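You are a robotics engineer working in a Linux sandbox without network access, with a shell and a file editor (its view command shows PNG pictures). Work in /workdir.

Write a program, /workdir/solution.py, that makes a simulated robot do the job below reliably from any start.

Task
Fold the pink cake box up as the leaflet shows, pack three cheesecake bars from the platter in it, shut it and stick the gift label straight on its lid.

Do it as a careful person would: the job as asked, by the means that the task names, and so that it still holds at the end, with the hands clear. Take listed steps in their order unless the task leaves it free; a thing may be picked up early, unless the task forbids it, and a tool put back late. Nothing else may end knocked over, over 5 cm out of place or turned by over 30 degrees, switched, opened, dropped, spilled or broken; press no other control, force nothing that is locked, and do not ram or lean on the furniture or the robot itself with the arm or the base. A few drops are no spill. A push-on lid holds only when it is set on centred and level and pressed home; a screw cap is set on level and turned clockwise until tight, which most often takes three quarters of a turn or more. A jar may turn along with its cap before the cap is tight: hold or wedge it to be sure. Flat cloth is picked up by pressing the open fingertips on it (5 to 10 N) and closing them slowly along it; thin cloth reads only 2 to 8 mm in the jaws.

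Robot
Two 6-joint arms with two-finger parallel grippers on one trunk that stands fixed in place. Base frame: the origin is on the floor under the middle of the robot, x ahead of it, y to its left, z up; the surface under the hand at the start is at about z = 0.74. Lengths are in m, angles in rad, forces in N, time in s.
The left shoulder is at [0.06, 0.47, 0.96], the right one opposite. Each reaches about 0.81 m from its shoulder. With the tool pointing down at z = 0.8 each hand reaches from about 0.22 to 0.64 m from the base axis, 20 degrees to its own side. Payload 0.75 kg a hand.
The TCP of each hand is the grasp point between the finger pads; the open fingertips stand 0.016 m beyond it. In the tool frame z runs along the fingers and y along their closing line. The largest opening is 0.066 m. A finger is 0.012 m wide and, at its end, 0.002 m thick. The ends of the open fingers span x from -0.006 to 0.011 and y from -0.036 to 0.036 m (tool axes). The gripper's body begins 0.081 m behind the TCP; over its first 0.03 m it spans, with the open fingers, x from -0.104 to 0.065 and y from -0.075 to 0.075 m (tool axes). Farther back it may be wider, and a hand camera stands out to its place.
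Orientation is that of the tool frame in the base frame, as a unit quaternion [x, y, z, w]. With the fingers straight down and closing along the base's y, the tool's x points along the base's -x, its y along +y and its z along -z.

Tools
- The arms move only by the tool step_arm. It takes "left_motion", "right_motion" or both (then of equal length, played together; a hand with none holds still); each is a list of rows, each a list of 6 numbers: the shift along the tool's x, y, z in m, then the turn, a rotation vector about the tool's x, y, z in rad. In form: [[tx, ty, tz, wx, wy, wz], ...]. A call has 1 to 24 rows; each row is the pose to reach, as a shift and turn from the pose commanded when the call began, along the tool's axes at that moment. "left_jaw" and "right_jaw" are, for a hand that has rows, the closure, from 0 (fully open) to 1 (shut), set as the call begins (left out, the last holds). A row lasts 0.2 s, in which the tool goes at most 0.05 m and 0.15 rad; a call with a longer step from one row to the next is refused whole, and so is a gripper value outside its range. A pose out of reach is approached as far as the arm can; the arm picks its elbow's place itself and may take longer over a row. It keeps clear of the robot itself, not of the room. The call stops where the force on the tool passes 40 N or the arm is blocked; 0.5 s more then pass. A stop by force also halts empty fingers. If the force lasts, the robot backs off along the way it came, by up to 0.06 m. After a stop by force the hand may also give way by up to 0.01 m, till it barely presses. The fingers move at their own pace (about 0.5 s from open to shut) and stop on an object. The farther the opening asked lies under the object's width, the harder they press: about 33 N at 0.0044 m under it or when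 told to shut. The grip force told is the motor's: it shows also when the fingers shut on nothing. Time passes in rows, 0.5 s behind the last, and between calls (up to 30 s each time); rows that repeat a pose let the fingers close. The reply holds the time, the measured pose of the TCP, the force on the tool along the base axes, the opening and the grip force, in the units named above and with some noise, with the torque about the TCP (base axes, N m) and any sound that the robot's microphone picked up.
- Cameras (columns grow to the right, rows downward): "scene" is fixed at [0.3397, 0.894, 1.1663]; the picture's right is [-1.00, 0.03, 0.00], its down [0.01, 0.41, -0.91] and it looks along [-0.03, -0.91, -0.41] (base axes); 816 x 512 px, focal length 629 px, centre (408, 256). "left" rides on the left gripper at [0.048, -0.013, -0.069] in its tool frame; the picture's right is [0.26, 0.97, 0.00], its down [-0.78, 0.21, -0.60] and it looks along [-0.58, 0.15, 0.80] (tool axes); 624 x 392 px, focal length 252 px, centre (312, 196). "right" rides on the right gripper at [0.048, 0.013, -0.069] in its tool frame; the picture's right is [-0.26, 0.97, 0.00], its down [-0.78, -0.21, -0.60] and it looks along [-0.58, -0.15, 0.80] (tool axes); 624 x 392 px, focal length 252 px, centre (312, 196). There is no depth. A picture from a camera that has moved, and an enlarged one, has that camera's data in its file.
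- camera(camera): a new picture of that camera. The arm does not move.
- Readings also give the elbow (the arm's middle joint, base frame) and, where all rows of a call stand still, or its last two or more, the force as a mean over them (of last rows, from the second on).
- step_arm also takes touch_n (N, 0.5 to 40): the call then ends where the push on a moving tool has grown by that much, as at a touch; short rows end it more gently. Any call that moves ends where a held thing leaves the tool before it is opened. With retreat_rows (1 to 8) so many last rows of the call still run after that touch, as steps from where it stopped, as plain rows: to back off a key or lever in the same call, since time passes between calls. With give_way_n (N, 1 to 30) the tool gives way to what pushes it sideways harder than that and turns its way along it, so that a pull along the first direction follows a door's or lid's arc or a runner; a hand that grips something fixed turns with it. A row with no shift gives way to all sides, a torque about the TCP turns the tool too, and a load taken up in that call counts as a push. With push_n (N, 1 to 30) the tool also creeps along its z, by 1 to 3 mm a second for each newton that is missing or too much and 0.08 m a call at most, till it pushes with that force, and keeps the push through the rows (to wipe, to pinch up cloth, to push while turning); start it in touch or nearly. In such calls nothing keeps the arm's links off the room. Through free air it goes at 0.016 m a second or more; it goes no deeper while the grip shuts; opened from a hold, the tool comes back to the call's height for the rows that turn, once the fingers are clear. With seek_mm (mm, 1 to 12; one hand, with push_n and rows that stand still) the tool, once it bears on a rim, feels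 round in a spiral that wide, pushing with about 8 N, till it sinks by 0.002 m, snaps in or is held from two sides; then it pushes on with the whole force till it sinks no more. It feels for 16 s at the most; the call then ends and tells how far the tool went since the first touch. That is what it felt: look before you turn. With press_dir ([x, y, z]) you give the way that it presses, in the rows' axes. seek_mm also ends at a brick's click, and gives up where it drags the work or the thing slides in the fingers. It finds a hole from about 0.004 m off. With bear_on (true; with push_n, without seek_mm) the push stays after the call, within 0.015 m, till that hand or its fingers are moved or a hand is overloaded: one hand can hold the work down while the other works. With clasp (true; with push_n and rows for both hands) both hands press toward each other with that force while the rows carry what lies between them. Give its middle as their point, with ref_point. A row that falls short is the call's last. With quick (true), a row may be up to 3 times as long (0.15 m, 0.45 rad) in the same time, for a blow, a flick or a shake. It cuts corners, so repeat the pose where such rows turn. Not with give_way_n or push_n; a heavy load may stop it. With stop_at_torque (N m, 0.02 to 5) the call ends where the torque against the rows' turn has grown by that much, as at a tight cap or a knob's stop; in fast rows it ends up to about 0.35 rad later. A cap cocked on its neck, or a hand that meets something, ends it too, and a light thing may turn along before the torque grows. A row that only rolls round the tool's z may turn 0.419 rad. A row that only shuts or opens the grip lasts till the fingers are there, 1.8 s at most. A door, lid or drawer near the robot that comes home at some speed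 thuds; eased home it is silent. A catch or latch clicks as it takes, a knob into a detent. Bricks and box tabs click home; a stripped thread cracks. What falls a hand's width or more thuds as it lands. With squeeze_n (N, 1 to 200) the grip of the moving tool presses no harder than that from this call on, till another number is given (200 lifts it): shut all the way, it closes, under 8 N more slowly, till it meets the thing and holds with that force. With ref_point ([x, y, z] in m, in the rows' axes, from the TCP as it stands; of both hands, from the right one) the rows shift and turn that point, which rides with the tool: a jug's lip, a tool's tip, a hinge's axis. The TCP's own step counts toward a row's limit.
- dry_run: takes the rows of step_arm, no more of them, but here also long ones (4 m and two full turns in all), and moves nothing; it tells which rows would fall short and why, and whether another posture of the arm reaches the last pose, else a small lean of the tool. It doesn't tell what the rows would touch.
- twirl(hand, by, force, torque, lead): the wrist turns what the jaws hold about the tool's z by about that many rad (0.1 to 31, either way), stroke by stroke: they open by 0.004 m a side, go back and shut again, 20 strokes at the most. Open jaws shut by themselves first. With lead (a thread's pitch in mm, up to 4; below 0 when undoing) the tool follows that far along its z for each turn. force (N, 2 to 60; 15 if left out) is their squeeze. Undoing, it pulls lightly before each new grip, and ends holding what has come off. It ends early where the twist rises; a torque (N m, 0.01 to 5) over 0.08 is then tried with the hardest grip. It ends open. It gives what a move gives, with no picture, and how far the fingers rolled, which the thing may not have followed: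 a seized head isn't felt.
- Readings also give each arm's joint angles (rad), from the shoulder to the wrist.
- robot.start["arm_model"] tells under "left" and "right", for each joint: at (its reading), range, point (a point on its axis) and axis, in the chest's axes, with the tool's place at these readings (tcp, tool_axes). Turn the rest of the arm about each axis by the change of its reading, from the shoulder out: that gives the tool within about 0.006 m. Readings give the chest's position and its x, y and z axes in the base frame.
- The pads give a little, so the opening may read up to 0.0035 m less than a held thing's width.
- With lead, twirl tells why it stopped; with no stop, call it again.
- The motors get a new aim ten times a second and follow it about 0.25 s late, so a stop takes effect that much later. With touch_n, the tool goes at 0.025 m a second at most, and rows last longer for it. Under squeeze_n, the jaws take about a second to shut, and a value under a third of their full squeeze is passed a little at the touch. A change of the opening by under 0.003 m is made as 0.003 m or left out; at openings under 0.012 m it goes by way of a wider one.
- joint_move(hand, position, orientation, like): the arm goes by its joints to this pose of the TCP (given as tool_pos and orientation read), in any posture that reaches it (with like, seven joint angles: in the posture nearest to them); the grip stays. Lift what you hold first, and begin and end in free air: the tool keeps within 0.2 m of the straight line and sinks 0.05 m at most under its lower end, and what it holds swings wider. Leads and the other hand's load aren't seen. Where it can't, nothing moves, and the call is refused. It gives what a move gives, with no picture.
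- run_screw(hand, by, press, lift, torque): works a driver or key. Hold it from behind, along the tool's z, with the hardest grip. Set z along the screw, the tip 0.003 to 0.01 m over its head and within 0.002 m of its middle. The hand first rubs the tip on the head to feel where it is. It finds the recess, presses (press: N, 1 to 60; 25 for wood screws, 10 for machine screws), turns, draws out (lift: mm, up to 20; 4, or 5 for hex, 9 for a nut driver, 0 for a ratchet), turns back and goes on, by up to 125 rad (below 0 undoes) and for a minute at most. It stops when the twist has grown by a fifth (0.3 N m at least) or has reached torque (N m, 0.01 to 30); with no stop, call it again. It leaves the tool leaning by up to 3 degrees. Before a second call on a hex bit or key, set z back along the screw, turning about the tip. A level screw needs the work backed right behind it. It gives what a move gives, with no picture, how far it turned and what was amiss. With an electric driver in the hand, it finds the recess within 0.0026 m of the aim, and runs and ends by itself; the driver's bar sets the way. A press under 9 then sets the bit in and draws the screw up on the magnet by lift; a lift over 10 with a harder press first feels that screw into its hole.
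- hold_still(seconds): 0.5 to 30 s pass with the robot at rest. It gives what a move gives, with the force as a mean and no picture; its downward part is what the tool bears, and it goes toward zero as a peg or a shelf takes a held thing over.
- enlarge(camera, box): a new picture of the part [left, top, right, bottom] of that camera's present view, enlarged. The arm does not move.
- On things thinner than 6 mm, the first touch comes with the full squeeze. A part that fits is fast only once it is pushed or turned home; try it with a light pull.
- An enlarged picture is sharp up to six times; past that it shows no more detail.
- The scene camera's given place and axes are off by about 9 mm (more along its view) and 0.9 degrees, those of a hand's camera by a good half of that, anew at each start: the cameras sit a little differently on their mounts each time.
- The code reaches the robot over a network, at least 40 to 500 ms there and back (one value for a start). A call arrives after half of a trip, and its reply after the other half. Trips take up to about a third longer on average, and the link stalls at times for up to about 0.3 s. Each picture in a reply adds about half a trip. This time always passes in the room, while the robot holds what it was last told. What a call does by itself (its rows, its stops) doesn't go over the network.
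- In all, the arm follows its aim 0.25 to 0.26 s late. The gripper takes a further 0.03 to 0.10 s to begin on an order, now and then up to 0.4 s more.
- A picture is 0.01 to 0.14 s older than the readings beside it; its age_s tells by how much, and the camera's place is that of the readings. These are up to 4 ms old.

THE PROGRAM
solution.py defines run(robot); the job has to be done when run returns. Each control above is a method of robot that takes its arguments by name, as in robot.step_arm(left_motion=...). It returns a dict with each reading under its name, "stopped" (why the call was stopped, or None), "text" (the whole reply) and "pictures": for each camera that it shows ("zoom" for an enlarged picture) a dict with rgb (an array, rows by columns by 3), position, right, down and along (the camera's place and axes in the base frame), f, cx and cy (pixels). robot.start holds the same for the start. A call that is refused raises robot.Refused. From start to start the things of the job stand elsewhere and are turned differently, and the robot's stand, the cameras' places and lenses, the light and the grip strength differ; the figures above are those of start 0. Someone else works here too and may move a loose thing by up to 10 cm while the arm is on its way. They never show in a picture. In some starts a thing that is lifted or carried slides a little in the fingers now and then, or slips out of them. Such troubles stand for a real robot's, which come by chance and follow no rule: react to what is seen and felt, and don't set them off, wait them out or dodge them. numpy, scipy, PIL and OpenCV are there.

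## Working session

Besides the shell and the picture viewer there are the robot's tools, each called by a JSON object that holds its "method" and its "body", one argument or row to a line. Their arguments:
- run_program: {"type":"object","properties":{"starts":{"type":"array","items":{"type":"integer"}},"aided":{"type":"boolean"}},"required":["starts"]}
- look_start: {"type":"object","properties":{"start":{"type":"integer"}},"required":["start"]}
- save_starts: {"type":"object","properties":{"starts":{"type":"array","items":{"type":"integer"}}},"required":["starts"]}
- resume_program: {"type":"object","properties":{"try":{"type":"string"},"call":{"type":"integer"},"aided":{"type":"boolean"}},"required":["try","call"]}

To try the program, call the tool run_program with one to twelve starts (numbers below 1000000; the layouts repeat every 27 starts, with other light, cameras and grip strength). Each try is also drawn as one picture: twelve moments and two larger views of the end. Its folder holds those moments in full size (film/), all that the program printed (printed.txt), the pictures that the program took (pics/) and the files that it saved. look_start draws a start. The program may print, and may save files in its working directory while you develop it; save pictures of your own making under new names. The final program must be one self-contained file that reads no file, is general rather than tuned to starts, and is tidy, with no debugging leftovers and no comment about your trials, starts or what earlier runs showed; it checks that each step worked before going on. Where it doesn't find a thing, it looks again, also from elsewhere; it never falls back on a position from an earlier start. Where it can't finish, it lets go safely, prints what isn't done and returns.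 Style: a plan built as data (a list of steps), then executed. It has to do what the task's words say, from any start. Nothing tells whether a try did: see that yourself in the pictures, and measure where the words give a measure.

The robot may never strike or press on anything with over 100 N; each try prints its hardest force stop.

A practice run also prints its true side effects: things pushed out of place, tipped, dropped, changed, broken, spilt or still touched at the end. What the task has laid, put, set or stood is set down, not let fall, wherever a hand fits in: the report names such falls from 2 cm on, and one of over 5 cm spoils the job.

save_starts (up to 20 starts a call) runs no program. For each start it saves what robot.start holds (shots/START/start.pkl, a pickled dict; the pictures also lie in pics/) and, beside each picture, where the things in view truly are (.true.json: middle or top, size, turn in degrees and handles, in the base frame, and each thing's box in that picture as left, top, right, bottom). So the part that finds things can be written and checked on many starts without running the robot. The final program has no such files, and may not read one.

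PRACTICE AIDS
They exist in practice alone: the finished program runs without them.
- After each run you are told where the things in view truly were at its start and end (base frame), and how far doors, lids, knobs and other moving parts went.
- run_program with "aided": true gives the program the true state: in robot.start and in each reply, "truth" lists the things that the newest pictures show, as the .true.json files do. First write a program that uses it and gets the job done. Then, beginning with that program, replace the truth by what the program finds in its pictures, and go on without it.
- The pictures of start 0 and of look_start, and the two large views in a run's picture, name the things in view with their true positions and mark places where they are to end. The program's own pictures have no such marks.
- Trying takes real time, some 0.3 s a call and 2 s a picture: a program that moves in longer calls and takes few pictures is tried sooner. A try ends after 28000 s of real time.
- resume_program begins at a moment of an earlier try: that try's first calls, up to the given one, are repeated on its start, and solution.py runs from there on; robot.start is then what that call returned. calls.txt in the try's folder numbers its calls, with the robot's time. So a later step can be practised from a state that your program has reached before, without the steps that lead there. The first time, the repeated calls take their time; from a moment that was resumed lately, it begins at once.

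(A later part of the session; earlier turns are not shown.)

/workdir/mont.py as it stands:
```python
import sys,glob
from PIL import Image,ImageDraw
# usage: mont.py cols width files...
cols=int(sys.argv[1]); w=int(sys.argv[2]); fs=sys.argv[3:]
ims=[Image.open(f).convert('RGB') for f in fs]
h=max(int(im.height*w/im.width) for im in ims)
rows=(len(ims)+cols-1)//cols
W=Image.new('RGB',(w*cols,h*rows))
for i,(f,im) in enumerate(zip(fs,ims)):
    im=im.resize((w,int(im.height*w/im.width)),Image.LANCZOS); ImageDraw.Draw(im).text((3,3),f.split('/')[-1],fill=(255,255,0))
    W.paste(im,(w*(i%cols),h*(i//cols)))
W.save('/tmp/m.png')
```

```bash
cd /workdir; grep -v '^  ' runs/076_start2/log.txt | cut -c1-260
```

```text
LEAFLET 0.651 -3
BARS [(array([0.401, 0.531]), 133)] [([0.336, 0.481, 0.758], -50.0), ([0.278, 0.428, 0.758], -45.0), ([0.394, 0.533, 0.758], -46.0)]
LABEL (array([ 0.432, -0.361]), -67.0) [[0.426, -0.362, 0.815], -67.0]
LOOK 45 share 0.99 cpu 0.5 err [3.8 0.2 0.5]  ||  | 0.498 0.003 109 tilt 0
== call 46 t=62 next 1:raise the front wall |  | 0.498 0.003 109 tilt 0
STATION [  0.502   0.003 109.489] -> [  0.338   0.    -75.   ]
GRIPS [[105.0, 165.0], [-135.0, 30.0]] 24 of 51
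LOOK 80 share 0.99 cpu 0.9 err [ 3.7 -0.5  0.1]  ||  | 0.405 0.009 31 tilt 0
STATION [ 0.409  0.008 31.125] -> [  0.338   0.    -75.   ]
GRIPS [[-30.0, 210.0], [15.0, -90.0]] 26 of 30
LOOK 115 share 0.99 cpu 0.9 err [ 3.6 -0.5 -0.2]  ||  | 0.361 -0.006 -41 tilt 0
STATION [  0.365  -0.006 -41.228] -> [  0.338   0.    -75.   ]
GRIPS [[-120.0, 90.0], [120.0, -90.0]] 11 of 11
LOOK 141 share 1.00 cpu 0.8 err [ 3.8 -0.3 -0.1]  ||  | 0.335 0.002 -73 tilt 0
LOOK 161 share 1.00 cpu 0.7 err [ 3.8  0.1 -0.1]  || F=26 | 0.335 0.002 -73 tilt 0
== call 162 t=272 next 2:raise the front wall more | F=26 | 0.335 0.002 -73 tilt 0
PRINT raise the front wall more: the finger slid over the edge of the card
LOOK 181 share 1.00 cpu 0.9 err [ 4.1 -0.4 -0.4]  || F=29 | 0.349 0.005 -72 tilt 0
PRINT raise the front wall more: the finger slid over the edge of the card
LOOK 199 share 0.99 cpu 0.8 err [ 3.3 -0.1  0.4]  || F=32 | 0.362 0.009 -72 tilt 0
STATION [  0.365   0.009 -71.607] -> [  0.338   0.    -75.   ]
GRIPS [[-195.0, -15.0], [195.0, 15.0]] 5 of 5
LOOK 223 share 1.00 cpu 0.9 err [ 3.1 -0.5  0.3]  || F=32 | 0.337 0.002 -75 tilt 0
PRINT raise the front wall more: the finger slid over the edge of the card
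LOOK 242 share 0.99 cpu 0.8 err [4.1 0.5 0.1]  || F=42 B=-2 | 0.358 0.000 -74 tilt 0
== call 243 t=397 next 3:raise the left end | F=42 B=-2 | 0.358 0.000 -74 tilt 0
STATION [  0.362   0.001 -73.919] -> [  0.345   0.01  -93.75 ]
GRIPS [[-195.0, -30.0], [195.0, 30.0]] 8 of 8
LOOK 270 share 0.99 cpu 0.8 err [ 4.   0.6 -0.3]  || F=41 | 0.347 0.008 -90 tilt 0
LOOK 290 share 1.00 cpu 0.6 err [ 3.9 -0.2 -0.2]  || F=41 LI=18 | 0.348 0.008 -90 tilt 0
== call 291 t=483 next 4:raise the right end | F=41 LI=18 | 0.348 0.008 -90 tilt 0
LOOK 311 share 1.00 cpu 0.6 err [ 3.2  0.  -0.4]  || F=41 LI=18 RI=22 | 0.355 0.012 -91 tilt 0
== call 312 t=522 next 5:fold the back wall | F=41 LI=18 RI=22 | 0.355 0.012 -91 tilt 0
STATION [  0.358   0.012 -91.382] -> [  0.342   0.003 -90.   ]
GRIPS [[-135.0, -30.0], [135.0, 30.0]] 4 of 4
LOOK 336 share 1.00 cpu 0.7 err [ 3.6  0.8 -0.5]  || F=41 LI=18 RI=22 | 0.342 0.001 -91 tilt 0
PRINT fold the back wall: the left hand missed the card: its jaws read 0.0 mm
LOOK 380 share 1.00 cpu 0.8 err [3.  0.8 0.3]  || F=32 LI=18 RI=22 | 0.350 0.000 -89 tilt 0
LOOK 433 share 0.44 cpu 1.3 err [ 2.7 -0.2  0.3]  || F=32 B=88 LBE=-8 LI=18 RBE=-14 RI=22 | 0.351 0.002 -92 tilt 0
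== call 434 t=728 next 6:fold the left back ear | F=32 B=88 LBE=-8 LI=18 RBE=-14 RI=22 | 0.351 0.002 -92 tilt 0
LOOK 475 share 0.92 cpu 1.1 err [ 3.5 -0.1  0.3]  || F=32 B=88 LBE=81 LI=18 RBE=-14 RI=22 | 0.347 0.002 -91 tilt 0
== call 476 t=810 next 7:fold the right back ear | F=32 B=88 LBE=81 LI=18 RBE=-14 RI=22 | 0.347 0.002 -91 tilt 0
STATION [  0.35    0.002 -90.704] -> [  0.332  -0.001 -94.5  ]
LOOK 503 share 0.99 cpu 1.2 err [ 3.4  0.5 -0.1]  || F=32 B=87 LBE=80 LI=18 RBE=-14 RI=22 | 0.328 -0.001 -94 tilt 0
LOOK 542 share 0.96 cpu 1.2 err [ 3.4 -0.1  0.3]  || F=32 B=88 LBE=80 LI=18 RBE=82 RI=22 | 0.329 0.000 -94 tilt 0
== call 543 t=947 next 8:fold the front wall | F=32 B=88 LBE=80 LI=18 RBE=82 RI=22 | 0.329 0.000 -94 tilt 0
LOOK 566 share 0.76 cpu 1.1 err [ 3.9  0.6 -0.2]  || F=89 B=88 LFE=-16 LBE=80 LI=18 RFE=-16 RBE=82 RI=22 | 0.333 -0.002 -95 tilt 0
== call 567 t=1011 next 9:fold the left front ear | F=89 B=88 LFE=-16 LBE=80 LI=18 RFE=-16 RBE=82 RI=22 | 0.333 -0.002 -95 tilt 0
LOOK 595 share 0.99 cpu 0.8 err [ 3.5 -0.2 -0.1] LFE-83 || F=89 B=88 LFE=81 LBE=80 LI=18 RFE=-16 RBE=82 RI=22 | 0.333 -0.001 -95 tilt 0
PRINT fold the left front ear: the left hand missed the card: its jaws read 0.0 mm
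LOOK 622 share 0.98 cpu 0.9 err [ 3.6 -0.2  0.3]  || F=89 B=87 LFE=81 LBE=80 LI=18 RFE=-16 RBE=82 RI=22 | 0.330 -0.002 -96 tilt 0
== call 623 t=1121 next 10:fold the right front ear | F=89 B=87 LFE=81 LBE=80 LI=18 RFE=-16 RBE=82 RI=22 | 0.330 -0.002 -96 tilt 0
LOOK 653 share 1.00 cpu 1.0 err [ 4.1 -0.2 -0.1] RFE-4 || F=90 B=87 LFE=81 LBE=80 LI=18 RFE=82 RBE=82 RI=22 | 0.331 -0.001 -95 tilt 0
== call 654 t=1188 next 11:crease the left wall | F=90 B=87 LFE=81 LBE=80 LI=18 RFE=82 RBE=82 RI=22 | 0.331 -0.001 -95 tilt 0
LOOK 692 share 0.88 cpu 1.0 err [ 3.7 -0.3 -0.4] LT+22 LI-19 RFE-4 || F=84 B=82 LFE=81 LBE=80 LO=46 LI=40 RFE=82 RBE=82 RI=22 | 0.330 -0.001 -94 tilt 0
== call 693 t=1269 next 12:latch the left wall | F=84 B=82 LFE=81 LBE=80 LO=46 LI=40 RFE=82 RBE=82 RI=22 | 0.330 -0.001 -94 tilt 0
LOOK 779 share 0.89 cpu 1.0 err [3.8 1.3 0.4] LFE+9 LBE+9 LO+22 LT+58 LI+10 RFE-4 || F=83 B=83 LFE=81 LBE=81 LO=51 LT=31 LI=80 RFE=82 RBE=82 RI=22 | 0.328 -0.001 -94 tilt 0
LOOK 855 share 0.83 cpu 0.9 err [3.6 1.7 0.4] LFE+9 LBE+9 LO+16 LT+57 LI+10 || F=83 B=83 LFE=81 LBE=81 LO=51 LT=32 LI=80 RFE=82 RBE=82 RI=22 | 0.326 -0.001 -93 tilt 0
LOOK 937 share 0.84 cpu 0.9 err [ 4.3  0.7 -0.5] LFE+9 LBE+9 LO+10 LT+56 LI+10 || F=83 B=83 LFE=81 LBE=81 LO=50 LT=33 LI=80 RFE=81 RBE=82 RI=22 | 0.326 0.002 -92 tilt 0
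LOOK 1018 share 0.81 cpu 0.9 err [ 3.4  0.6 -0. ] LFE+9 LBE+9 LO+5 LT+60 LI+10 || F=83 B=83 LFE=81 LBE=81 LO=52 LT=30 LI=80 RFE=81 RBE=82 RI=22 | 0.326 0.004 -92 tilt 0
PRINT FAILED 12 latch the left wall
PRINT END step 12 t=1812 real 2039 | F=83 B=83 LFE=81 LBE=81 LO=52 LT=30 LI=80 RFE=81 RBE=82 RI=22 | 0.326 0.004 -92 tilt 0
```

```bash
cd /workdir; grep -v '^  ' runs/076_start0/log.txt | cut -c1-220; echo; cat runs/076_start4/log.txt | grep -v '^  ' | cut -c1-300; echo; cat runs/076_start9/log.txt | grep -v '^  ' | cut -c1-300; ls runs/076_start4/pics | head -60
```

```text
LEAFLET 0.627 -7
BARS [(array([0.406, 0.334]), 60), (array([0.342, 0.378]), 54)] [([0.346, 0.375, 0.758], 53.0), ([0.282, 0.42, 0.758], 57.0), ([0.41, 0.33, 0.758], 58.0)]
LABEL False [[0.427, -0.271, 0.815], -99.0]
PRINT find the blank: the label is not in sight
LEAFLET 0.627 -7
BARS [(array([0.405, 0.334]), 60), (array([0.342, 0.378]), 54)] [([0.346, 0.375, 0.758], 53.0), ([0.282, 0.42, 0.758], 57.0), ([0.41, 0.33, 0.758], 58.0)]
LABEL (array([ 0.43 , -0.265]), -98.0) [[0.427, -0.271, 0.815], -99.0]
LOOK 92 share 0.96 cpu 0.7 err [-1.7  2.8  0.7]  ||  | 0.252 -0.017 -99 tilt 0
== call 93 t=100 next 1:raise the front wall |  | 0.252 -0.017 -99 tilt 0
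STATION [  0.25   -0.014 -98.304] -> [  0.327   0.03  -65.   ]
GRIPS [[-180.0, 30.0], [120.0, 45.0]] 14 of 14
LOOK 122 share 0.99 cpu 0.8 err [-1.3  2.7  0.4]  ||  | 0.329 0.022 -69 tilt 0
PRINT raise the front wall: the right arm cannot reach [ 0.284 -0.051  0.777]
LOOK 142 share 0.99 cpu 0.9 err [-1.1  2.4  0.9]  || F=9 | 0.329 0.023 -69 tilt 0
PRINT raise the front wall: the right arm cannot reach [ 0.284 -0.05   0.776]
LOOK 161 share 0.99 cpu 0.7 err [-1.7  2.7  0.9]  || F=15 | 0.328 0.022 -69 tilt 0
PRINT raise the front wall: the right arm cannot reach [ 0.286 -0.052  0.775]
LOOK 182 share 0.99 cpu 0.8 err [-1.9  2.3  1.1]  || F=19 | 0.329 0.023 -69 tilt 0
== call 183 t=217 next 2:raise the front wall more | F=19 | 0.329 0.023 -69 tilt 0
PRINT raise the front wall more: the right arm cannot reach [ 0.288 -0.05   0.776]
LOOK 203 share 0.99 cpu 0.6 err [-1.3  2.4  0.3]  || F=22 | 0.330 0.024 -68 tilt 0
PRINT raise the front wall more: the right arm cannot reach [ 0.291 -0.048  0.776]
LOOK 221 share 0.99 cpu 0.8 err [-1.8  2.6  0.5]  || F=25 | 0.332 0.025 -68 tilt 0
PRINT raise the front wall more: the right arm cannot reach [ 0.296 -0.045  0.771]
LOOK 241 share 0.06 cpu 18.8 err [ 68.7 -70.6 -32.3] F+4 || F=41 | 0.321 -0.171 -85 tilt 53
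PRINT raise the front wall more: the box does not look as it should
== call 242 t=314 next 3:raise the left end | F=41 | 0.320 -0.172 -86 tilt 54
STATION [   0.39    -0.242 -117.3  ] -> [  0.318   0.01  -93.75 ]
GRIPS [[-195.0, -30.0], [195.0, 30.0]] 0 of 25
PRINT raise the left end: the hands find no hold on the blank
LOOK 249 share 0.02 cpu 6.4 err [ 63.  -87.7 -28.8] LI+24 || F=42 | 0.319 -0.172 -86 tilt 54
PRINT raise the left end: the box does not look as it should
== call 250 t=326 next 4:raise the right end | F=41 | 0.319 -0.173 -86 tilt 55
STATION [   0.382   -0.26  -114.772] -> [  0.318   0.01  -93.75 ]
GRIPS [[-135.0, -30.0], [165.0, 30.0]] 0 of 26
PRINT raise the right end: the hands find no hold on the blank
LOOK 257 share 0.05 cpu 7.3 err [ 61.1 -80.8 -27.3] F+4 LI+24 || F=41 | 0.321 -0.173 -87 tilt 55
PRINT raise the right end: the box does not look as it should
STATION [   0.382   -0.254 -114.256] -> [  0.318   0.01  -93.75 ]
GRIPS [[-135.0, -30.0], [165.0, 30.0]] 0 of 26
PRINT raise the right end: the hands find no hold on the blank
LOOK 263 share 0.04 cpu 7.3 err [  24.7 -152.2  -27.6] F+4 LI+24 || F=41 | 0.320 -0.173 -87 tilt 55
PRINT raise the right end: the box does not look as it should
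STATION [   0.345   -0.325 -114.591] -> [  0.318   0.01  -93.75 ]
GRIPS [[-135.0, -30.0], [165.0, 30.0]] 0 of 31
PRINT raise the right end: the hands find no hold on the blank
LOOK 270 share 0.04 cpu 4.5 err [   6.6 -175.5  -23.6] F+4 LI+24 RI+22 || F=41 RBE=2 | 0.320 -0.174 -87 tilt 56
PRINT raise the right end: the box does not look as it should
== call 271 t=359 next 5:fold the back wall | F=41 | 0.321 -0.174 -88 tilt 56
STATION [   0.327   -0.349 -110.614] -> [  0.315   0.003 -90.   ]
GRIPS [[-135.0, -30.0], [135.0, 30.0]] 0 of 32
PRINT fold the back wall: the hands find no hold on the blank
LOOK 277 share 0.02 cpu 5.5 err [   2.4 -171.2  -23.2] F+5 B+5 LI+24 RI+22 || F=40 | 0.322 -0.174 -88 tilt 57
PRINT fold the back wall: the box does not look as it should
STATION [   0.324   -0.345 -111.209] -> [  0.315   0.003 -90.   ]
GRIPS [[-135.0, -30.0], [135.0, 30.0]] 0 of 32
PRINT fold the back wall: the hands find no hold on the blank
LOOK 283 share 0.05 cpu 4.6 err [  13.2 -177.5  -20.1] F+5 B+10 LI+24 RI+22 || F=40 RBE=3 | 0.321 -0.174 -88 tilt 57
PRINT fold the back wall: the box does not look as it should
STATION [   0.334   -0.351 -108.131] -> [  0.319   0.003 -92.   ]
GRIPS [[-135.0, -30.0], [135.0, 30.0]] 0 of 32
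PRINT fold the back wall: the hands find no hold on the blank
LOOK 289 share 0.04 cpu 6.5 err [   3.8 -152.1  -29.8] F+5 B+19 LI+24 RBE-4 RI+22 || F=40 RBE=4 | 0.321 -0.174 -88 tilt 57
PRINT fold the back wall: the box does not look as it should
STATION [   0.325   -0.326 -117.84 ] -> [  0.328   0.003 -90.   ]
GRIPS [[-135.0, -30.0], [135.0, 30.0]] 0 of 31
PRINT fold the back wall: the hands find no hold on the blank
LOOK 296 share 0.05 cpu 5.1 err [  -5.  -169.5  -27.3] F+5 B+21 LI+24 RI+22 || F=40 RBE=4 | 0.321 -0.175 -88 tilt 57
PRINT fold the back wall: the box does not look as it should
PRINT FAILED 5 fold the back wall
PRINT END step 5 t=390 real 602 | F=40 RBE=4 | 0.321 -0.175 -88 tilt 57

LEAFLET 0.641 -3
BARS None [([0.376, 0.536, 0.758], 158.0), ([0.343, 0.466, 0.758], 153.0), ([0.309, 0.395, 0.758], 157.0)]
PRINT find the blank: no bar is in sight
LEAFLET 0.641 -3
BARS None [([0.376, 0.536, 0.758], 158.0), ([0.343, 0.466, 0.758], 153.0), ([0.309, 0.395, 0.758], 157.0)]
PRINT find the blank: no bar is in sight
LEAFLET 0.641 -3
BARS None [([0.376, 0.536, 0.758], 158.0), ([0.343, 0.466, 0.758], 153.0), ([0.309, 0.395, 0.758], 157.0)]
PRINT find the blank: no bar is in sight
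LEAFLET 0.641 -3
BARS None [([0.376, 0.536, 0.758], 158.0), ([0.343, 0.466, 0.758], 153.0), ([0.309, 0.395, 0.758], 157.0)]
PRINT find the blank: no bar is in sight
PRINT FAILED 0 find the blank
PRINT END step 0 t=165 real 221 |  | 0.392 0.091 64 tilt 0

LEAFLET 0.703 0
BARS [(array([0.41 , 0.534]), 148), (array([0.448, 0.602]), 153), (array([0.373, 0.468]), 152)] [([0.443, 0.608, 0.758], 154.0), ([0.368, 0.471, 0.758], 153.0), ([0.406, 0.54, 0.758], 149.0)]
LABEL False [[0.431, -0.289, 0.815], -83.0]
PRINT find the blank: the label is not in sight
LEAFLET 0.703 0
BARS [(array([0.41 , 0.534]), 149), (array([0.448, 0.603]), 153), (array([0.373, 0.468]), 152)] [([0.443, 0.608, 0.758], 154.0), ([0.368, 0.471, 0.758], 153.0), ([0.406, 0.54, 0.758], 149.0)]
LABEL False [[0.431, -0.289, 0.815], -83.0]
PRINT find the blank: the label is not in sight
LEAFLET 0.703 0
BARS [(array([0.41 , 0.534]), 149), (array([0.448, 0.602]), 153), (array([0.374, 0.467]), 153)] [([0.443, 0.608, 0.758], 154.0), ([0.368, 0.471, 0.758], 153.0), ([0.406, 0.54, 0.758], 149.0)]
LABEL False [[0.431, -0.289, 0.815], -83.0]
PRINT find the blank: the label is not in sight
LEAFLET 0.703 0
BARS [(array([0.41 , 0.534]), 149), (array([0.448, 0.602]), 153), (array([0.373, 0.468]), 153)] [([0.443, 0.608, 0.758], 154.0), ([0.368, 0.471, 0.758], 153.0), ([0.406, 0.54, 0.758], 149.0)]
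LABEL False [[0.431, -0.289, 0.815], -83.0]
PRINT find the blank: the label is not in sight
PRINT FAILED 0 find the blank
PRINT END step 0 t=217 real 270 |  | 0.336 0.188 -120 tilt 0
000_left.json
000_left.png
000_right.json
000_right.png
000_scene.json
000_scene.png
009_left.json
009_left.png
010_right.json
010_right.png
012_left.json
012_left.png
013_right.json
013_right.png
016_left.json
016_left.png
017_right.json
017_right.png
019_left.json
019_left.png
020_right.json
020_right.png
023_left.json
023_left.png
024_right.json
024_right.png
026_left.json
026_left.png
027_right.json
027_right.png
030_left.json
030_left.png
031_right.json
031_right.png
032_scene.json
032_scene.png
035_left.json
035_left.png
037_left.json
037_left.png
040_left.json
040_left.png
054_left.json
054_left.png
055_right.json
055_right.png
057_left.json
057_left.png
058_right.json
058_right.png
060_left.json
060_left.png
061_right.json
061_right.png
064_left.json
064_left.png
065_right.json
065_right.png
067_left.json
067_left.png
```

```bash
cd /workdir; python3 mont.py 3 624 runs/076_start4/pics/035_left.png runs/076_start4/pics/037_left.png runs/076_start4/pics/040_left.png $(ls runs/076_start9/pics/03[5-9]_right.png runs/076_start9/pics/04[0-5]_right.png 2>/dev/null| head -3); ls runs/076_start9/pics/03* runs/076_start9/pics/04*
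```

```text
runs/076_start9/pics/030_left.json
runs/076_start9/pics/030_left.png
runs/076_start9/pics/031_right.json
runs/076_start9/pics/031_right.png
runs/076_start9/pics/032_scene.json
runs/076_start9/pics/032_scene.png
runs/076_start9/pics/035_left.json
runs/076_start9/pics/035_left.png
runs/076_start9/pics/037_left.json
runs/076_start9/pics/037_left.png
runs/076_start9/pics/040_left.json
runs/076_start9/pics/040_left.png
runs/076_start9/pics/043_right.json
runs/076_start9/pics/043_right.png
runs/076_start9/pics/046_right.json
runs/076_start9/pics/046_right.png
runs/076_start9/pics/048_right.json
runs/076_start9/pics/048_right.png
```

View /tmp/m.png

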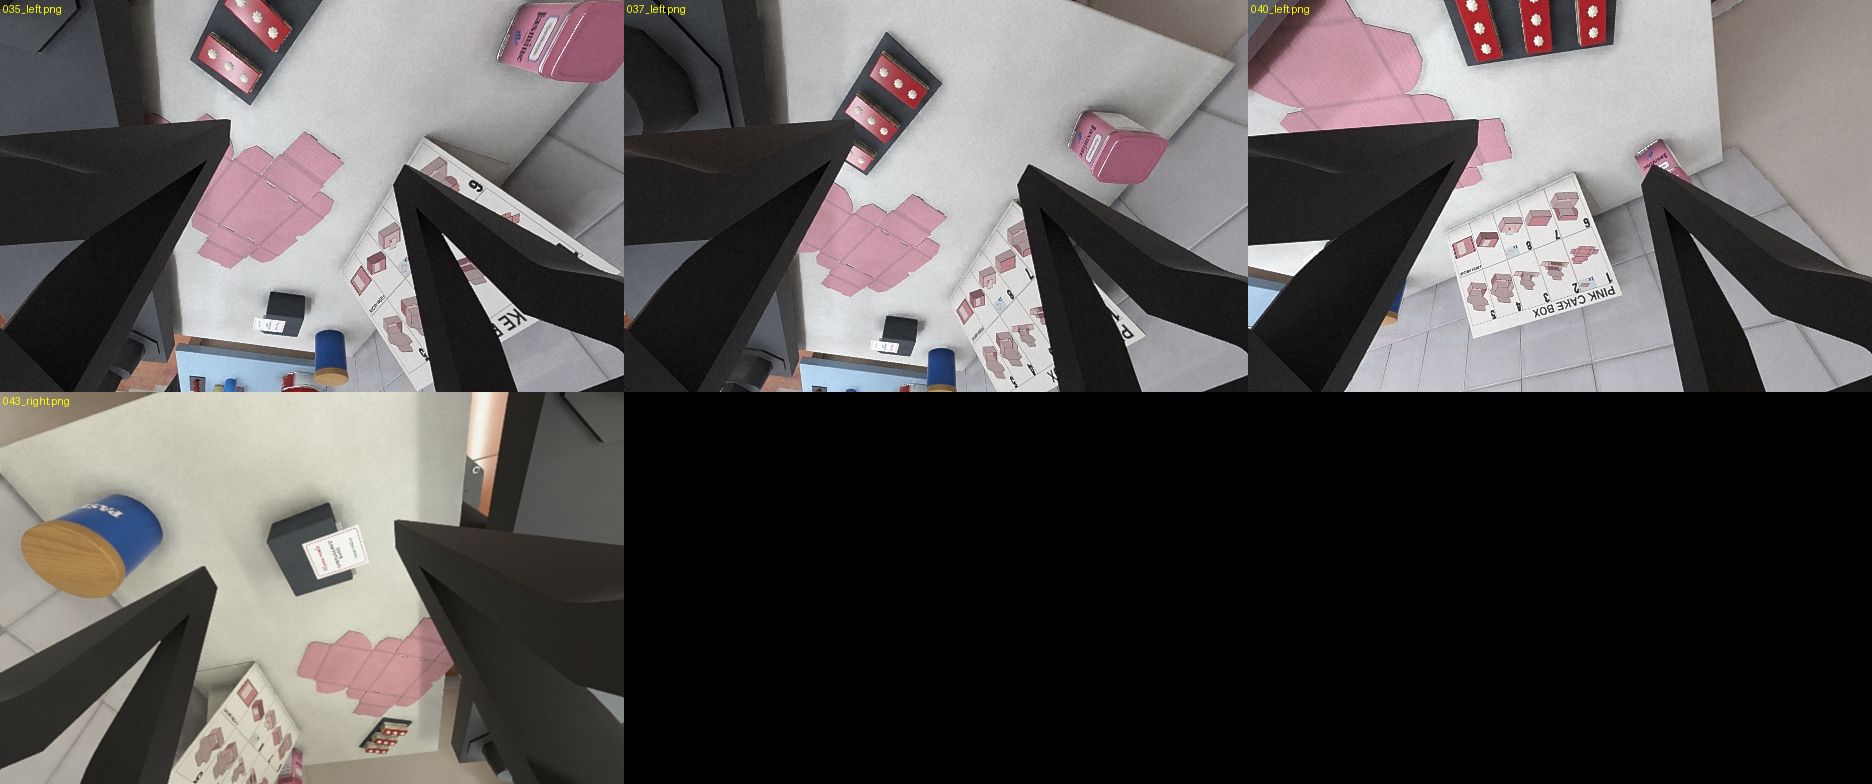

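```bash
cd /workdir; awk '$1>=141 && $1<=242 || /LOOK (161|181|199|242)/' runs/076_start2/log.txt | grep -v ' came ' | grep -v 'hold:\|drag:\|hover:\|park' | cut -c1-150
```

```text
  142 step rock:1052<rock_front:1071 R[ 51.9 -97.   62.5] F[ 2 -1  0] w65.8
  145 step rock:1054<rock_front:1071 R[ 50.9 -95.4  12. ] F[-1  0  0] w65.8
  146 step rock:1054<rock_front:1071 R[ 54.2 -93.3  10.5] F[-1  1  1] w65.8
  147 step rock:1054<rock_front:1071 R[ 58.7 -93.5   8.1] F[ 1 -1  1] w65.8
  148 step rock:1055<rock_front:1071 R[ 58.  -91.4   2. ] F[ 1 -1  0] w65.8
  149 step rock:1056<rock_front:1071 R[ 57.9 -90.5   1.1] F[ 1 -1 23] w65.6
  150 step rock:1057<rock_front:1071 R[ 57.9 -88.9   1.2] F[ 0 -1 25] w61.6
  151 step rock:1064<rock_front:1071 R[ 57.5 -87.9   8.1] F[ 2 -5 18] w61.2
  152 step rock:1064<rock_front:1071 R[ 57.2 -85.5  16.8] F[ 3 -5 16] w60.3
  153 step rock:1064<rock_front:1071 R[ 57.3 -77.2  27.1] F[ 0 -3 15] w59.6
  154 hold rock:1065<rock_front:1071 R[ 57.3 -77.1  27.1] F[-1 -3 15] w59.6
  155 step rock:1066<rock_front:1071 R[ 57.4 -85.9  16.4] F[-3  1  8] w59.4
  156 step rock:1067<rock_front:1071 R[ 57.9 -87.7  17.2] F[ 1 -3  3] w65.6
  157 step rock:1068<rock_front:1071 R[ 61.5 -94.9  75.7] F[-2  3 -1] w66.0
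LOOK 161 share 1.00 cpu 0.7 err [ 3.8  0.1 -0.1]  || F=26 | 0.335 0.002 -73 tilt 0
  162 hold checkpoint:1586<run_:1611
  163 step rock:1052<rock_front:1071 R[ 57.3 -82.6  62. ] F[ 2 -1  0] w65.8
  166 step rock:1054<rock_front:1071 R[ 56.5 -80.9  11.4] F[1 0 1] w65.8
  167 step rock:1054<rock_front:1071 R[ 58.5 -82.5  10.1] F[-1  1  1] w65.8
  168 step rock:1054<rock_front:1071 R[ 59.8 -83.8   8.9] F[-1  1  1] w65.8
  169 step rock:1055<rock_front:1071 R[ 60.8 -86.4   2.2] F[ 2 -1  1] w65.8
  170 step rock:1056<rock_front:1071 R[ 61.  -85.8   1.8] F[ 2  0 25] w65.6
  171 step rock:1057<rock_front:1071 R[ 61.5 -75.9   2. ] F[-1  8 18] w36.3
  172 join withdraw:885<carry_out:1493
  173 join withdraw:885<carry_out:1493
  174 step withdraw:887<carry_out:1493 R[ 61.4 -75.4   1.9] F[-2  1  2] w40.9
  175 step withdraw:888<carry_out:1493 R[ 61.2 -75.2  73.4] F[ 0  0 -1] w40.5
  176 step withdraw:889<carry_out:1493 R[ 61.  -77.1 129.4] F[ 0  0 -2] w40.5
LOOK 181 share 1.00 cpu 0.9 err [ 4.1 -0.4 -0.4]  || F=29 | 0.349 0.005 -72 tilt 0
  182 step rock:1052<rock_front:1071 R[ 60.  -84.1  65.4] F[ 2 -2 -1] w65.8
  185 step rock:1054<rock_front:1071 R[ 59.4 -82.9  14.8] F[0 0 1] w65.8
  186 step rock:1054<rock_front:1071 R[ 60.7 -82.3  10.2] F[0 0 1] w65.8
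  187 step rock:1054<rock_front:1071 R[ 57.8 -82.5   8.1] F[0 0 1] w65.8
  188 step rock:1055<rock_front:1071 R[ 56.2 -82.5   2.6] F[0 1 1] w65.8
  189 step rock:1056<rock_front:1071 R[ 56.7 -81.9   1.5] F[ 1  1 25] w65.6
  190 step rock:1057<rock_front:1071 R[ 57.7 -73.6   1.9] F[-2  8 19] w35.6
  191 join withdraw:885<carry_out:1493
  192 join withdraw:885<carry_out:1493
  193 step withdraw:887<carry_out:1493 R[ 55.1 -72.3   2. ] F[-1  2  1] w37.2
  194 step withdraw:888<carry_out:1493 R[ 56.1 -77.2  72.6] F[-1  1 -2] w36.7
  195 step withdraw:889<carry_out:1493 R[ 55.1 -76.8 126.4] F[ 0  0 -2] w36.7
LOOK 199 share 0.99 cpu 0.8 err [ 3.3 -0.1  0.4]  || F=32 | 0.362 0.009 -72 tilt 0
  224 step rock:1052<rock_front:1071 R[ 55.3 -84.4  69.4] F[ 2 -2  0] w65.8
  227 step rock:1054<rock_front:1071 R[ 54.4 -83.2  17. ] F[-1  0  1] w65.8
  228 step rock:1054<rock_front:1071 R[ 56.5 -84.5  11.3] F[ 0 -1  1] w65.8
  229 step rock:1054<rock_front:1071 R[ 57.9 -84.9   8.8] F[0 0 1] w65.8
  230 step rock:1055<rock_front:1071 R[ 59.3 -84.3   2.2] F[ 3 -3  5] w65.6
  231 step rock:1056<rock_front:1071 R[ 59.1 -82.7   1.9] F[ 1 -3 24] w64.9
  232 step rock:1057<rock_front:1071 R[ 61.7 -68.    2.4] F[-2  8 20] w12.8
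  233 join withdraw:885<carry_out:1493
  234 join withdraw:885<carry_out:1493
  235 step withdraw:887<carry_out:1493 R[ 60.9 -69.2   2.6] F[-1 -2  5] w19.8
  236 step withdraw:888<carry_out:1493 R[ 61.5 -68.8  72.5] F[-1  0 -2] w18.0
  237 step withdraw:889<carry_out:1493 R[ 63.2 -70.7 131.1] F[ 0  0 -1] w17.8
LOOK 242 share 0.99 cpu 0.8 err [4.1 0.5 0.1]  || F=42 B=-2 | 0.358 0.000 -74 tilt 0
```

```bash
cd /workdir; awk '$1>=655 && $1<=779' runs/076_start2/log.txt | grep -v ' came ' | grep -v 'park' | cut -c1-150
```

```text
  655 step hover:968<hold:976 R[252.8 -29.7 224.9] F[ 2 -1  0] w0.0
  656 step hover:968<hold:976 R[ 53.9 -21.7 116.3] F[ 2 -2 -1] w0.0
  659 step hover:971<hold:976 R[ 49.5 -19.9  23.1] F[ 0 -1  0] w0.0
  660 step hover:971<hold:976 R[ 50.5 -19.1  17.7] F[1 0 1] w0.0
  661 step hover:971<hold:976 R[ 52.7 -23.6  13.5] F[ 2 -1  1] w0.0
  662 step hold:977<hold_floor:1188 R[ 52.4 -23.4   3.5] F[ 4 -2  2] w0.0
  663 step hold:978<hold_floor:1188 R[ 51.6 -22.6   3.2] F[ 3 -1 31] w0.0
  664 step hold:980<hold_floor:1188 R[ 51.6 -22.7   3.3] F[ 2 -1 21] w0.0
  665 step crease_side:1201<carry_out:1490 L[-215.    -5.4   90.6] F[-2 -2 -1] w40.0
  666 step crease_side:1202<carry_out:1490 L[-214.5   -5.7    7.7] F[0 0 2] w39.8
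  667 step crease_side:1202<carry_out:1490 L[-215.3   -6.6    6.3] F[1 1 2] w40.0
  668 step crease_side:1202<carry_out:1490 L[-213.3   -8.4    6.3] F[-1 -1  2] w39.8
  669 step crease_side:1203<carry_out:1490 L[-150.6   -8.7   43.7] F[-3 -1  1] w40.3
  670 step crease_side:1204<carry_out:1490 L[-161.8   -9.5   45.3] F[ 3  3 -2] w2.0
  671 step crease_side:1205<carry_out:1490 L[-96.  -10.7 107.2] F[-4 -1 -4] w2.0
  672 hold crease_side:1206<carry_out:1490 R[ 51.4 -23.1   3.6] F[ 0  1 21] w0.0
  673 step crease_side:1207<carry_out:1490 L[-139.5  -11.    93.6] F[ 4  3 -3] w2.0
  674 step crease_side:1208<carry_out:1490 L[-140.2  -12.4   93.4] F[ 0 -2  0] w55.9
  675 step crease_side:1211<carry_out:1490 L[-132.4  -11.1   50.4] F[0 0 0] w55.9
  676 step crease_side:1211<carry_out:1490 L[-133.7  -13.7   47.5] F[ 0 -1  1] w55.9
  677 step crease_side:1211<carry_out:1490 L[-137.   -10.9   47.2] F[0 0 0] w55.9
  678 step crease_side:1212<carry_out:1490 L[-122.8   -2.5   59.3] F[-2 -1  0] w20.0
  679 step crease_side:1213<carry_out:1490 L[-117.9   -1.8   63.1] F[-3 -1 -1] w2.2
  680 step crease_side:1214<carry_out:1490 L[-151.6   -2.5   35.9] F[-3 -2  5] w2.4
  681 hold crease_side:1215<carry_out:1490 R[ 51.5 -23.2   3.2] F[ 0  0 20] w0.0
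  682 step crease_side:1216<carry_out:1490 L[-140.5   -2.3   51.1] F[1 2 0] w2.2
  683 step crease_side:1217<carry_out:1490 L[-140.5   -2.5   50.8] F[ 3  2 -1] w30.1
  684 step crease_side:1218<carry_out:1490 L[-118.2   -4.2  125.2] F[-1  0 -1] w29.9
  686 step let_go:983<crease_side:1220 R[ 51.4 -23.6   3.3] F[1 0 5] w0.0
  687 step let_go:984<crease_side:1220 R[ 49.2 -22.  114.8] F[ 1  0 -2] w0.0
  693 hold checkpoint:1586<run_:1611
  694 step hover:968<hold:976 R[248.5 -31.  222.1] F[ 1  0 -1] w0.0
  695 step hover:968<hold:976 R[ 48.  -24.5 108.3] F[ 1 -1  0] w0.0
  698 step hover:971<hold:976 R[ 45.1 -23.8  16.4] F[ 0 -1  1] w0.0
  699 step hover:971<hold:976 R[ 47.9 -23.8  13.2] F[-1  1  1] w0.0
  700 step hover:971<hold:976 R[ 50.6 -24.8  11.2] F[-2  1  0] w0.0
  701 step hold:977<hold_floor:1188 R[ 49.2 -21.9  10.2] F[0 0 1] w0.0
  702 step hold:978<hold_floor:1188 R[ 53.6 -23.    3.2] F[-2  0 19] w0.0
  703 step hold:980<hold_floor:1188 R[ 53.6 -22.8   3.1] F[-1  1 25] w0.0
  704 step latch_side:1227<carry_out:1490 L[-250.   -64.3  225.6] F[0 0 1] w0.0
  705 join latch_side:1227<carry_out:1490
  706 join latch_side:1227<carry_out:1490
  707 join latch_side:1227<carry_out:1490
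  708 join latch_side:1227<carry_out:1490
  709 join latch_side:1227<carry_out:1490
  710 join latch_side:1227<carry_out:1490
  711 step latch_side:1227<carry_out:1490 L[-213.4  -22.1  127.8] F[-1 -1  0] w63.8
  712 step latch_side:1228<carry_out:1490 L[-178.6  -21.1   75.5] F[-1 -1  0] w63.8
  713 step latch_side:1228<carry_out:1490 L[-177.3  -21.3   74.1] F[-2 -3  1] w63.8
  714 step latch_side:1229<carry_out:1490 L[-98.3 -19.2  63.6] F[-4 -2  1] w63.8
  715 step latch_side:1230<carry_out:1490 L[-83.9 -19.2  64.7] F[-3 -2  2] w63.8
  716 step latch_side:1231<carry_out:1490 L[-87.  -19.1  64.1] F[2 1 0] w64.0
  717 step latch_side:1232<carry_out:1490 L[-88.2 -19.   64.6] F[1 2 0] w50.2
  718 step latch_side:1234<carry_out:1490 L[-75.  -19.   65.9] F[-2 -1  3] w50.2
  719 step latch_side:1234<carry_out:1490 L[-74.9 -19.   65.9] F[-2 -2  1] w49.9
  720 step latch_side:1234<carry_out:1490 L[-74.8 -19.1  65.9] F[-1 -2  2] w50.2
  721 step latch_side:1234<carry_out:1490 L[-74.8 -19.1  65.4] F[-1 -3  2] w50.4
  722 step latch_side:1234<carry_out:1490 L[-74.4 -18.5  60.1] F[-2 -2  3] w50.2
  723 step latch_side:1234<carry_out:1490 L[-74.5 -17.5  54. ] F[-3 -2  3] w50.2
  724 step latch_side:1234<carry_out:1490 L[-74.7 -17.5  53.7] F[-1 -1  2] w50.2
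  725 step latch_side:1234<carry_out:1490 L[-74.5 -17.6  53.7] F[-1 -2  2] w50.2
  726 step latch_side:1234<carry_out:1490 L[-73.4 -17.8  54.3] F[-2 -2  2] w50.2
  727 step latch_side:1234<carry_out:1490 L[-71.3 -18.4  47.7] F[-2 -1  2] w50.2
  728 step latch_side:1234<carry_out:1490 L[-71.4 -18.3  46.7] F[-1 -1  2] w50.2
  729 step latch_side:1234<carry_out:1490 L[-71.3 -18.3  46.5] F[-1 -2  2] w50.2
  730 step latch_side:1234<carry_out:1490 L[-71.2 -18.3  46.5] F[-1 -1  2] w50.2
  731 step latch_side:1236<carry_out:1490 L[-75.7 -17.8  42.3] F[-2 -2  1] w50.2
  732 step latch_side:1237<carry_out:1490 L[-74.6 -17.7  42.6] F[-1 -1  2] w41.1
  733 step latch_side:1236<carry_out:1490 L[-76.5 -18.3  42.6] F[6 2 0] w41.8
  734 step latch_side:1237<carry_out:1490 L[-77.8 -18.4  42.3] F[4 1 0] w31.2
  735 step latch_side:1237<carry_out:1490 L[-78.1 -18.4  42.2] F[4 1 0] w31.5
  736 step latch_side:1237<carry_out:1490 L[-79.  -18.8  42.4] F[5 1 0] w31.7
  737 step latch_side:1236<carry_out:1490 L[-80.7 -18.8  41.4] F[7 1 0] w31.7
  738 step latch_side:1237<carry_out:1490 L[-80.7 -19.1  41. ] F[ 8  2 -1] w24.0
  739 step latch_side:1237<carry_out:1490 L[-81.3 -19.1  41. ] F[7 0 0] w24.0
  740 step latch_side:1237<carry_out:1490 L[-81.6 -19.1  40.6] F[ 8  2 -1] w24.2
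  741 step latch_side:1237<carry_out:1490 L[-82.1 -19.1  40.2] F[10  2  0] w24.2
  742 step latch_side:1238<carry_out:1490 L[-80.3 -18.3  34.4] F[ 2 -1  7] w23.8
  743 step latch_side:1239<carry_out:1490 L[-84.3 -18.2  33.4] F[4 1 1] w15.2
  744 step pinch:1032<latch_side:1240 L[-87.4 -18.5  32.3] F[ 4  2 -1] w8.6
  745 step latch_side:1241<carry_out:1490 L[-87.6 -18.7  32.1] F[ 5  2 -1] w8.4
  746 step latch_side:1243<carry_out:1490 L[-87.4 -18.4  31.9] F[-5 -4 19] w8.4
  747 step latch_side:1243<carry_out:1490 L[-87.4 -16.4  21.9] F[-1 -2 15] w8.8
  748 step latch_side:1243<carry_out:1490 L[-87.6 -15.7  14.9] F[-1 -1 17] w9.0
  749 step latch_side:1244<carry_out:1490 L[-87.9 -18.   14.3] F[9 4 1] w8.8
  750 step latch_side:1245<carry_out:1490 L[-92.4 -19.5  13.8] F[ 3  2 -1] w29.9
  751 step latch_side:1246<carry_out:1490 L[-95.9 -16.   93.1] F[ 1  0 -1] w29.7
  762 step hover:968<latch_side:1249 L[-245.4  -64.4  225. ] F[ 0  0 -1] w0.0
  763 step hover:968<latch_side:1249 L[-88.3  -2.7 112. ] F[-2 -1  0] w0.0
  764 step hover:971<latch_side:1249 L[-87.8  -1.7  81.7] F[0 0 1] w0.0
  765 step hover:971<latch_side:1249 L[-87.5  -6.9  78.2] F[0 0 2] w0.0
  766 step latch_side:1251<carry_out:1490 L[-86.9  -8.1  68.3] F[1 0 1] w0.0
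  767 step latch_side:1251<carry_out:1490 L[-87.1  -8.3  67. ] F[ 1  0 13] w0.0
  768 step latch_side:1251<carry_out:1490 L[-87.   -8.3  66.7] F[ 3  3 21] w0.0
  769 step let_go:983<latch_side:1252 L[-87.6  -8.7  66.9] F[0 0 2] w0.0
  770 step let_go:984<latch_side:1252 L[-87.   -9.6 105.6] F[ 0  0 -1] w0.0
  773 step let_go:983<latch_side:1254 R[ 55.3 -24.3   3.8] F[ 2 -1 -1] w0.0
  774 step let_go:984<latch_side:1254 R[ 52.2 -20.8 119.2] F[ 0  0 -1] w0.0
```

```bash
cd /workdir; awk '$1>=337 && $1<=433' runs/076_start2/log.txt | grep -v ' came \|join' | grep -v 'park' | sed 's/<carry_out:[0-9]*//' | cut -c1-130; grep 'hold:9[78].* L\[' runs/076_start2/log.txt | awk '{print $1,$4,$5,$6,$7,$8,$9,$10,$11}' | tail -12
```

```text
  337 step seesaw:1090<fold_back_wall:1109 L[-179.   113.1  226.7] F[-1 -2  0] w0.0
  346 step seesaw:1090<fold_back_wall:1109 L[-175.6  106.9  227.9] F[-1  0 -1] w0.0
  347 step seesaw:1091<fold_back_wall:1109 L[-158.6  101.3  149.2] F[0 1 0] w65.6
  348 step seesaw:1092<fold_back_wall:1109 R[ 29.7 -92.   79.8] F[ 2 -1  0] w0.0
  351 step seesaw:1094<fold_back_wall:1109 R[ 28.6 -86.5  43.4] F[-1  0  1] w0.0
  352 step seesaw:1095<fold_back_wall:1109 R[  31.6 -100.7    4.4] F[ 6  1 14] w0.0
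  353 step seesaw:1096<fold_back_wall:1109 L[-149.7   97.   108.6] F[0 1 0] w65.6
  354 step seesaw:1096<fold_back_wall:1109 L[-150.6   93.6  106.4] F[0 1 1] w65.6
  355 step seesaw:1096<fold_back_wall:1109 L[-151.    91.3  105.5] F[1 1 0] w65.6
  356 step seesaw:1097<fold_back_wall:1109 L[-123.5   81.4   80.3] F[-4  4  1] w66.0
  357 step seesaw:1098<fold_back_wall:1109 L[-123.    80.6   82.7] F[-4  7 -1] w66.0
  358 step pinch:1032<seesaw:1099 L[-106.5   63.1   84.5] F[ 0  2 -1] w0.0
  360 step withdraw:887 L[-107.8   60.5   82. ] F[ 1  2 -2] w14.1
  361 step withdraw:888 L[-150.3   81.5  125.1] F[ 0  0 -1] w14.1
  362 step withdraw:889 L[-150.4   81.2  129.4] F[ 0  0 -1] w14.1
  364 step withdraw:887 R[  29.6 -105.4    6.8] F[ 5 -2  8] w13.0
  365 step withdraw:888 R[ 50.  -83.7  66.4] F[-2  0 -1] w14.1
  366 step withdraw:889 R[ 48.  -82.  131.9] F[ 0  0 -1] w14.1
  381 step seesaw:1090<fold_back_wall:1109 L[-182.9  111.2  224.8] F[-1 -2 -1] w0.0
  390 step seesaw:1090<fold_back_wall:1109 L[-175.1   99.3  228.2] F[ 0  0 -2] w0.0
  391 step seesaw:1091<fold_back_wall:1109 L[-159.7   92.   151.9] F[1 1 1] w65.6
  392 step seesaw:1092<fold_back_wall:1109 R[ 30.5 -90.9  80.1] F[ 2 -2  0] w0.0
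  395 step seesaw:1094<fold_back_wall:1109 R[ 30.6 -84.3  41.6] F[ 1 -1  1] w0.0
  396 step seesaw:1095<fold_back_wall:1109 R[  29.6 -100.     4.6] F[ 3  1 13] w0.0
  397 step seesaw:1096<fold_back_wall:1109 L[-151.5   88.7  111.5] F[0 0 2] w65.6
  398 step seesaw:1096<fold_back_wall:1109 L[-151.6   88.1  107.6] F[ 0 -1  0] w65.6
  399 step seesaw:1096<fold_back_wall:1109 L[-151.6   88.8  107.1] F[-1 -1  1] w65.6
  400 step seesaw:1097<fold_back_wall:1109 L[-107.    72.4   76.9] F[0 0 1] w65.6
  401 step seesaw:1098<fold_back_wall:1109 L[-106.9   71.5   77.7] F[ 0  1 -2] w65.6
  402 step pinch:1032<seesaw:1099 L[-106.9   70.7   78.5] F[2 2 0] w2.0
  403 step seesaw:1100<fold_back_wall:1109 R[197.8 -67.8 151.7] F[-1  2  1] w0.0
  404 step fold_back_wall:1110 L[-104.7   82.9   34.7] F[-1  0  3] w2.4
  405 step fold_back_wall:1115 L[-106.6   38.6   29.2] F[2 3 1] w2.2
  406 step fold_back_wall:1116 R[194.3 -73.  150.4] F[ 1 -1  1] w0.0
  407 step fold_back_wall:1116 R[199.6  43.5 118. ] F[ 1 -2  1] w0.0
  408 step fold_back_wall:1117 R[58.1 36.2 92. ] F[ 2 -3  0] w0.0
  409 step fold_back_wall:1118 R[40.8 19.1 54. ] F[0 1 0] w0.0
  410 step fold_back_wall:1118 R[43.1 16.9 51.1] F[2 0 0] w0.0
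  411 step fold_back_wall:1118 R[45.5 18.8 50.8] F[ 1 -1  0] w0.0
  412 step fold_back_wall:1119 R[43.  21.9 40.1] F[1 0 0] w0.0
  413 step fold_back_wall:1120 L[-105.9   37.    29.3] F[ 1  1 -1] w36.1
  414 step fold_back_wall:1121 R[43.  23.4 33. ] F[-2  2 17] w0.0
  415 hold fold_back_wall:1122 R[43.  20.5 28.8] F[-3  3 13] w0.0
  416 step fold_back_wall:1123 R[48.1 26.8 36.7] F[ 0 -1  1] w0.0
  417 step fold_back_wall:1124 L[-104.4   35.9   31.5] F[1 2 0] w2.0
  418 step fold_back_wall:1125 R[222.5   5.7 141.3] F[-2  4 -1] w0.0
  419 step fold_back_wall:1126 L[-109.9   62.1   36.3] F[-1  0  0] w2.0
  420 step fold_back_wall:1127 L[-108.9   62.6   37.4] F[ 0 -2  0] w29.9
  421 step fold_back_wall:1128 L[-165.3   64.   100. ] F[ 1  2 -2] w29.9
509 L[-143.3 -23.6 15. ] F[ 0 -1 0]
510 L[-146.2 -26. 12.8] F[ 1 1 -1] w0.0
511 L[-146. -26.9 6. ] F[0 0 2] w0.0
512 L[-147.8 -28.1 1.4] F[ 1 -1 21] w0.0
624 L[-243.8 -71.2 225.8] F[0 2 0] w0.0 
625 L[-144.6 -25.7 93.1] F[-2 -1 0] w0.0 
628 L[-143.4 -25.9 18.9] F[0 1 2] w0.0 
629 L[-143.8 -25.9 15.8] F[ 0 -1 0] w0.0
630 L[-144.4 -26.3 14.7] F[0 0 1] w0.0 
631 L[-146. -25.3 4.4] F[0 0 2] w0.0 
632 L[-147.4 -25.9 1.2] F[ 1 1 25] w0.0
633 L[-147.3 -25.9 1.2] F[ 1 -1 23] w0.0
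```

```bash
cd /workdir; ls runs/076_start2/pics | grep png | awk -F_ '$1>=428 && $1<=700' | tr '\n' ' '; cat mont.py; ls dev
```

```text
432_right.png 433_scene.png 472_scene.png 473_left.png 474_right.png 478_right.png 479_scene.png 515_scene.png 516_left.png 517_right.png 521_left.png 522_scene.png 544_scene.png 545_left.png 546_right.png 549_left.png 550_scene.png 584_scene.png 585_left.png 586_right.png 590_right.png 591_scene.png 608_scene.png 609_left.png 610_right.png 614_right.png 615_scene.png 637_scene.png 638_left.png 639_right.png 642_right.png 643_scene.png 664_scene.png 665_left.png 666_right.png 670_left.png 671_scene.png 695_scene.png 696_left.png 697_right.png import sys,glob
from PIL import Image,ImageDraw
# usage: mont.py cols width files...
cols=int(sys.argv[1]); w=int(sys.argv[2]); fs=sys.argv[3:]
ims=[Image.open(f).convert('RGB') for f in fs]
h=max(int(im.height*w/im.width) for im in ims)
rows=(len(ims)+cols-1)//cols
W=Image.new('RGB',(w*cols,h*rows))
for i,(f,im) in enumerate(zip(fs,ims)):
    im=im.resize((w,int(im.height*w/im.width)),Image.LANCZOS); ImageDraw.Draw(im).text((3,3),f.split('/')[-1],fill=(255,255,0))
    W.paste(im,(w*(i%cols),h*(i//cols)))
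W.save('/tmp/m.png')
arm.py
ba.py
cal.py
col.py
exp.py
exp1.py
exp2.py
exp3.py
exp_aided_v1.py
fake.py
fr.py
fr2.py
fr3.py
fr4.py
fr5.py
kin.py
mos.py
outl.py
plot.py
post.py
rect.py
rect2.py
sub.py
survey_exp.py
tcal.py
top.py
tthings.py
```

```bash
cd /workdir/runs/076_start2; ls pics | grep png | sort -n | tr '\n' ' ' | cut -c1-1500; grep -n 'came' log.txt | awk '{print $2,$4,$5}' | sed -n 60,100p | tr '\n' ';'; sed -n 430,436p calls.txt | cut -c1-200
```

```text
000_left.png 000_right.png 000_scene.png 012_left.png 013_right.png 016_left.png 017_right.png 019_left.png 020_right.png 023_left.png 024_right.png 026_left.png 027_right.png 030_left.png 031_right.png 033_left.png 034_right.png 036_scene.png 039_left.png 041_left.png 044_left.png 046_right.png 049_right.png 053_scene.png 054_left.png 055_right.png 059_left.png 060_scene.png 096_scene.png 097_left.png 098_right.png 101_left.png 102_scene.png 138_scene.png 139_left.png 140_right.png 142_left.png 143_scene.png 167_scene.png 168_left.png 169_right.png 171_right.png 172_scene.png 189_scene.png 190_left.png 191_right.png 194_right.png 195_scene.png 210_scene.png 211_left.png 212_right.png 214_right.png 215_scene.png 229_scene.png 230_left.png 231_right.png 233_left.png 234_scene.png 254_scene.png 255_left.png 256_right.png 258_right.png 259_scene.png 274_scene.png 275_left.png 276_right.png 279_left.png 280_scene.png 303_scene.png 304_left.png 305_right.png 307_left.png 308_scene.png 324_scene.png 325_left.png 326_right.png 329_right.png 330_scene.png 346_scene.png 347_left.png 348_right.png 351_left.png 352_scene.png 372_scene.png 373_left.png 374_right.png 387_right.png 388_scene.png 417_scene.png 418_left.png 419_right.png 432_right.png 433_scene.png 472_scene.png 473_left.png 474_right.png 478_right.png 479_scene.png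 515_scene.png 516_left.png 517_right.png 521_left.png 522_scene.png 544_scene.png 545_left.png 546_right.png 549_left.png 550_scene.png 584_scene.png 585_left.pn
226 glance:960<rock:1053 scene;240 look:940<carry_out:1496 scene;241 look:940<carry_out:1496 left;242 look:940<carry_out:1496 right;245 glance:960<hover:970 left;246 glance:960<hover:970 scene;268 look:940<bring:1009 scene;269 look:940<bring:1009 left;270 look:940<bring:1009 right;272 glance:960<rock:1053 left;273 glance:960<rock:1053 scene;288 look:940<carry_out:1496 scene;289 look:940<carry_out:1496 left;290 look:940<carry_out:1496 right;293 glance:960<rock:1053 right;294 glance:960<rock:1053 scene;309 look:940<carry_out:1496 scene;310 look:940<carry_out:1496 left;311 look:940<carry_out:1496 right;314 glance:960<hover:970 left;315 glance:960<hover:970 scene;334 look:940<bring:1009 scene;335 look:940<bring:1009 left;336 look:940<bring:1009 right;349 glance:960<seesaw:1093 right;350 glance:960<seesaw:1093 scene;378 look:940<carry_out:1496 scene;379 look:940<carry_out:1496 left;380 look:940<carry_out:1496 right;393 glance:960<seesaw:1093 right;394 glance:960<seesaw:1093 scene;431 look:940<carry_out:1496 scene;432 look:940<carry_out:1496 left;433 look:940<carry_out:1496 right;437 glance:960<hover:970 right;438 glance:960<hover:970 scene;473 look:940<carry_out:1496 scene;474 look:940<carry_out:1496 left;475 look:940<carry_out:1496 right;479 glance:960<hover:970 left;480 glance:960<hover:970 scene;430 723.8 s step_arm
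431 724.1 s camera
432 724.8 s camera
433 725.3 s camera
434 727.5 s hold_still
435 733.8 s step_arm
436 737.5 s step_arm
```

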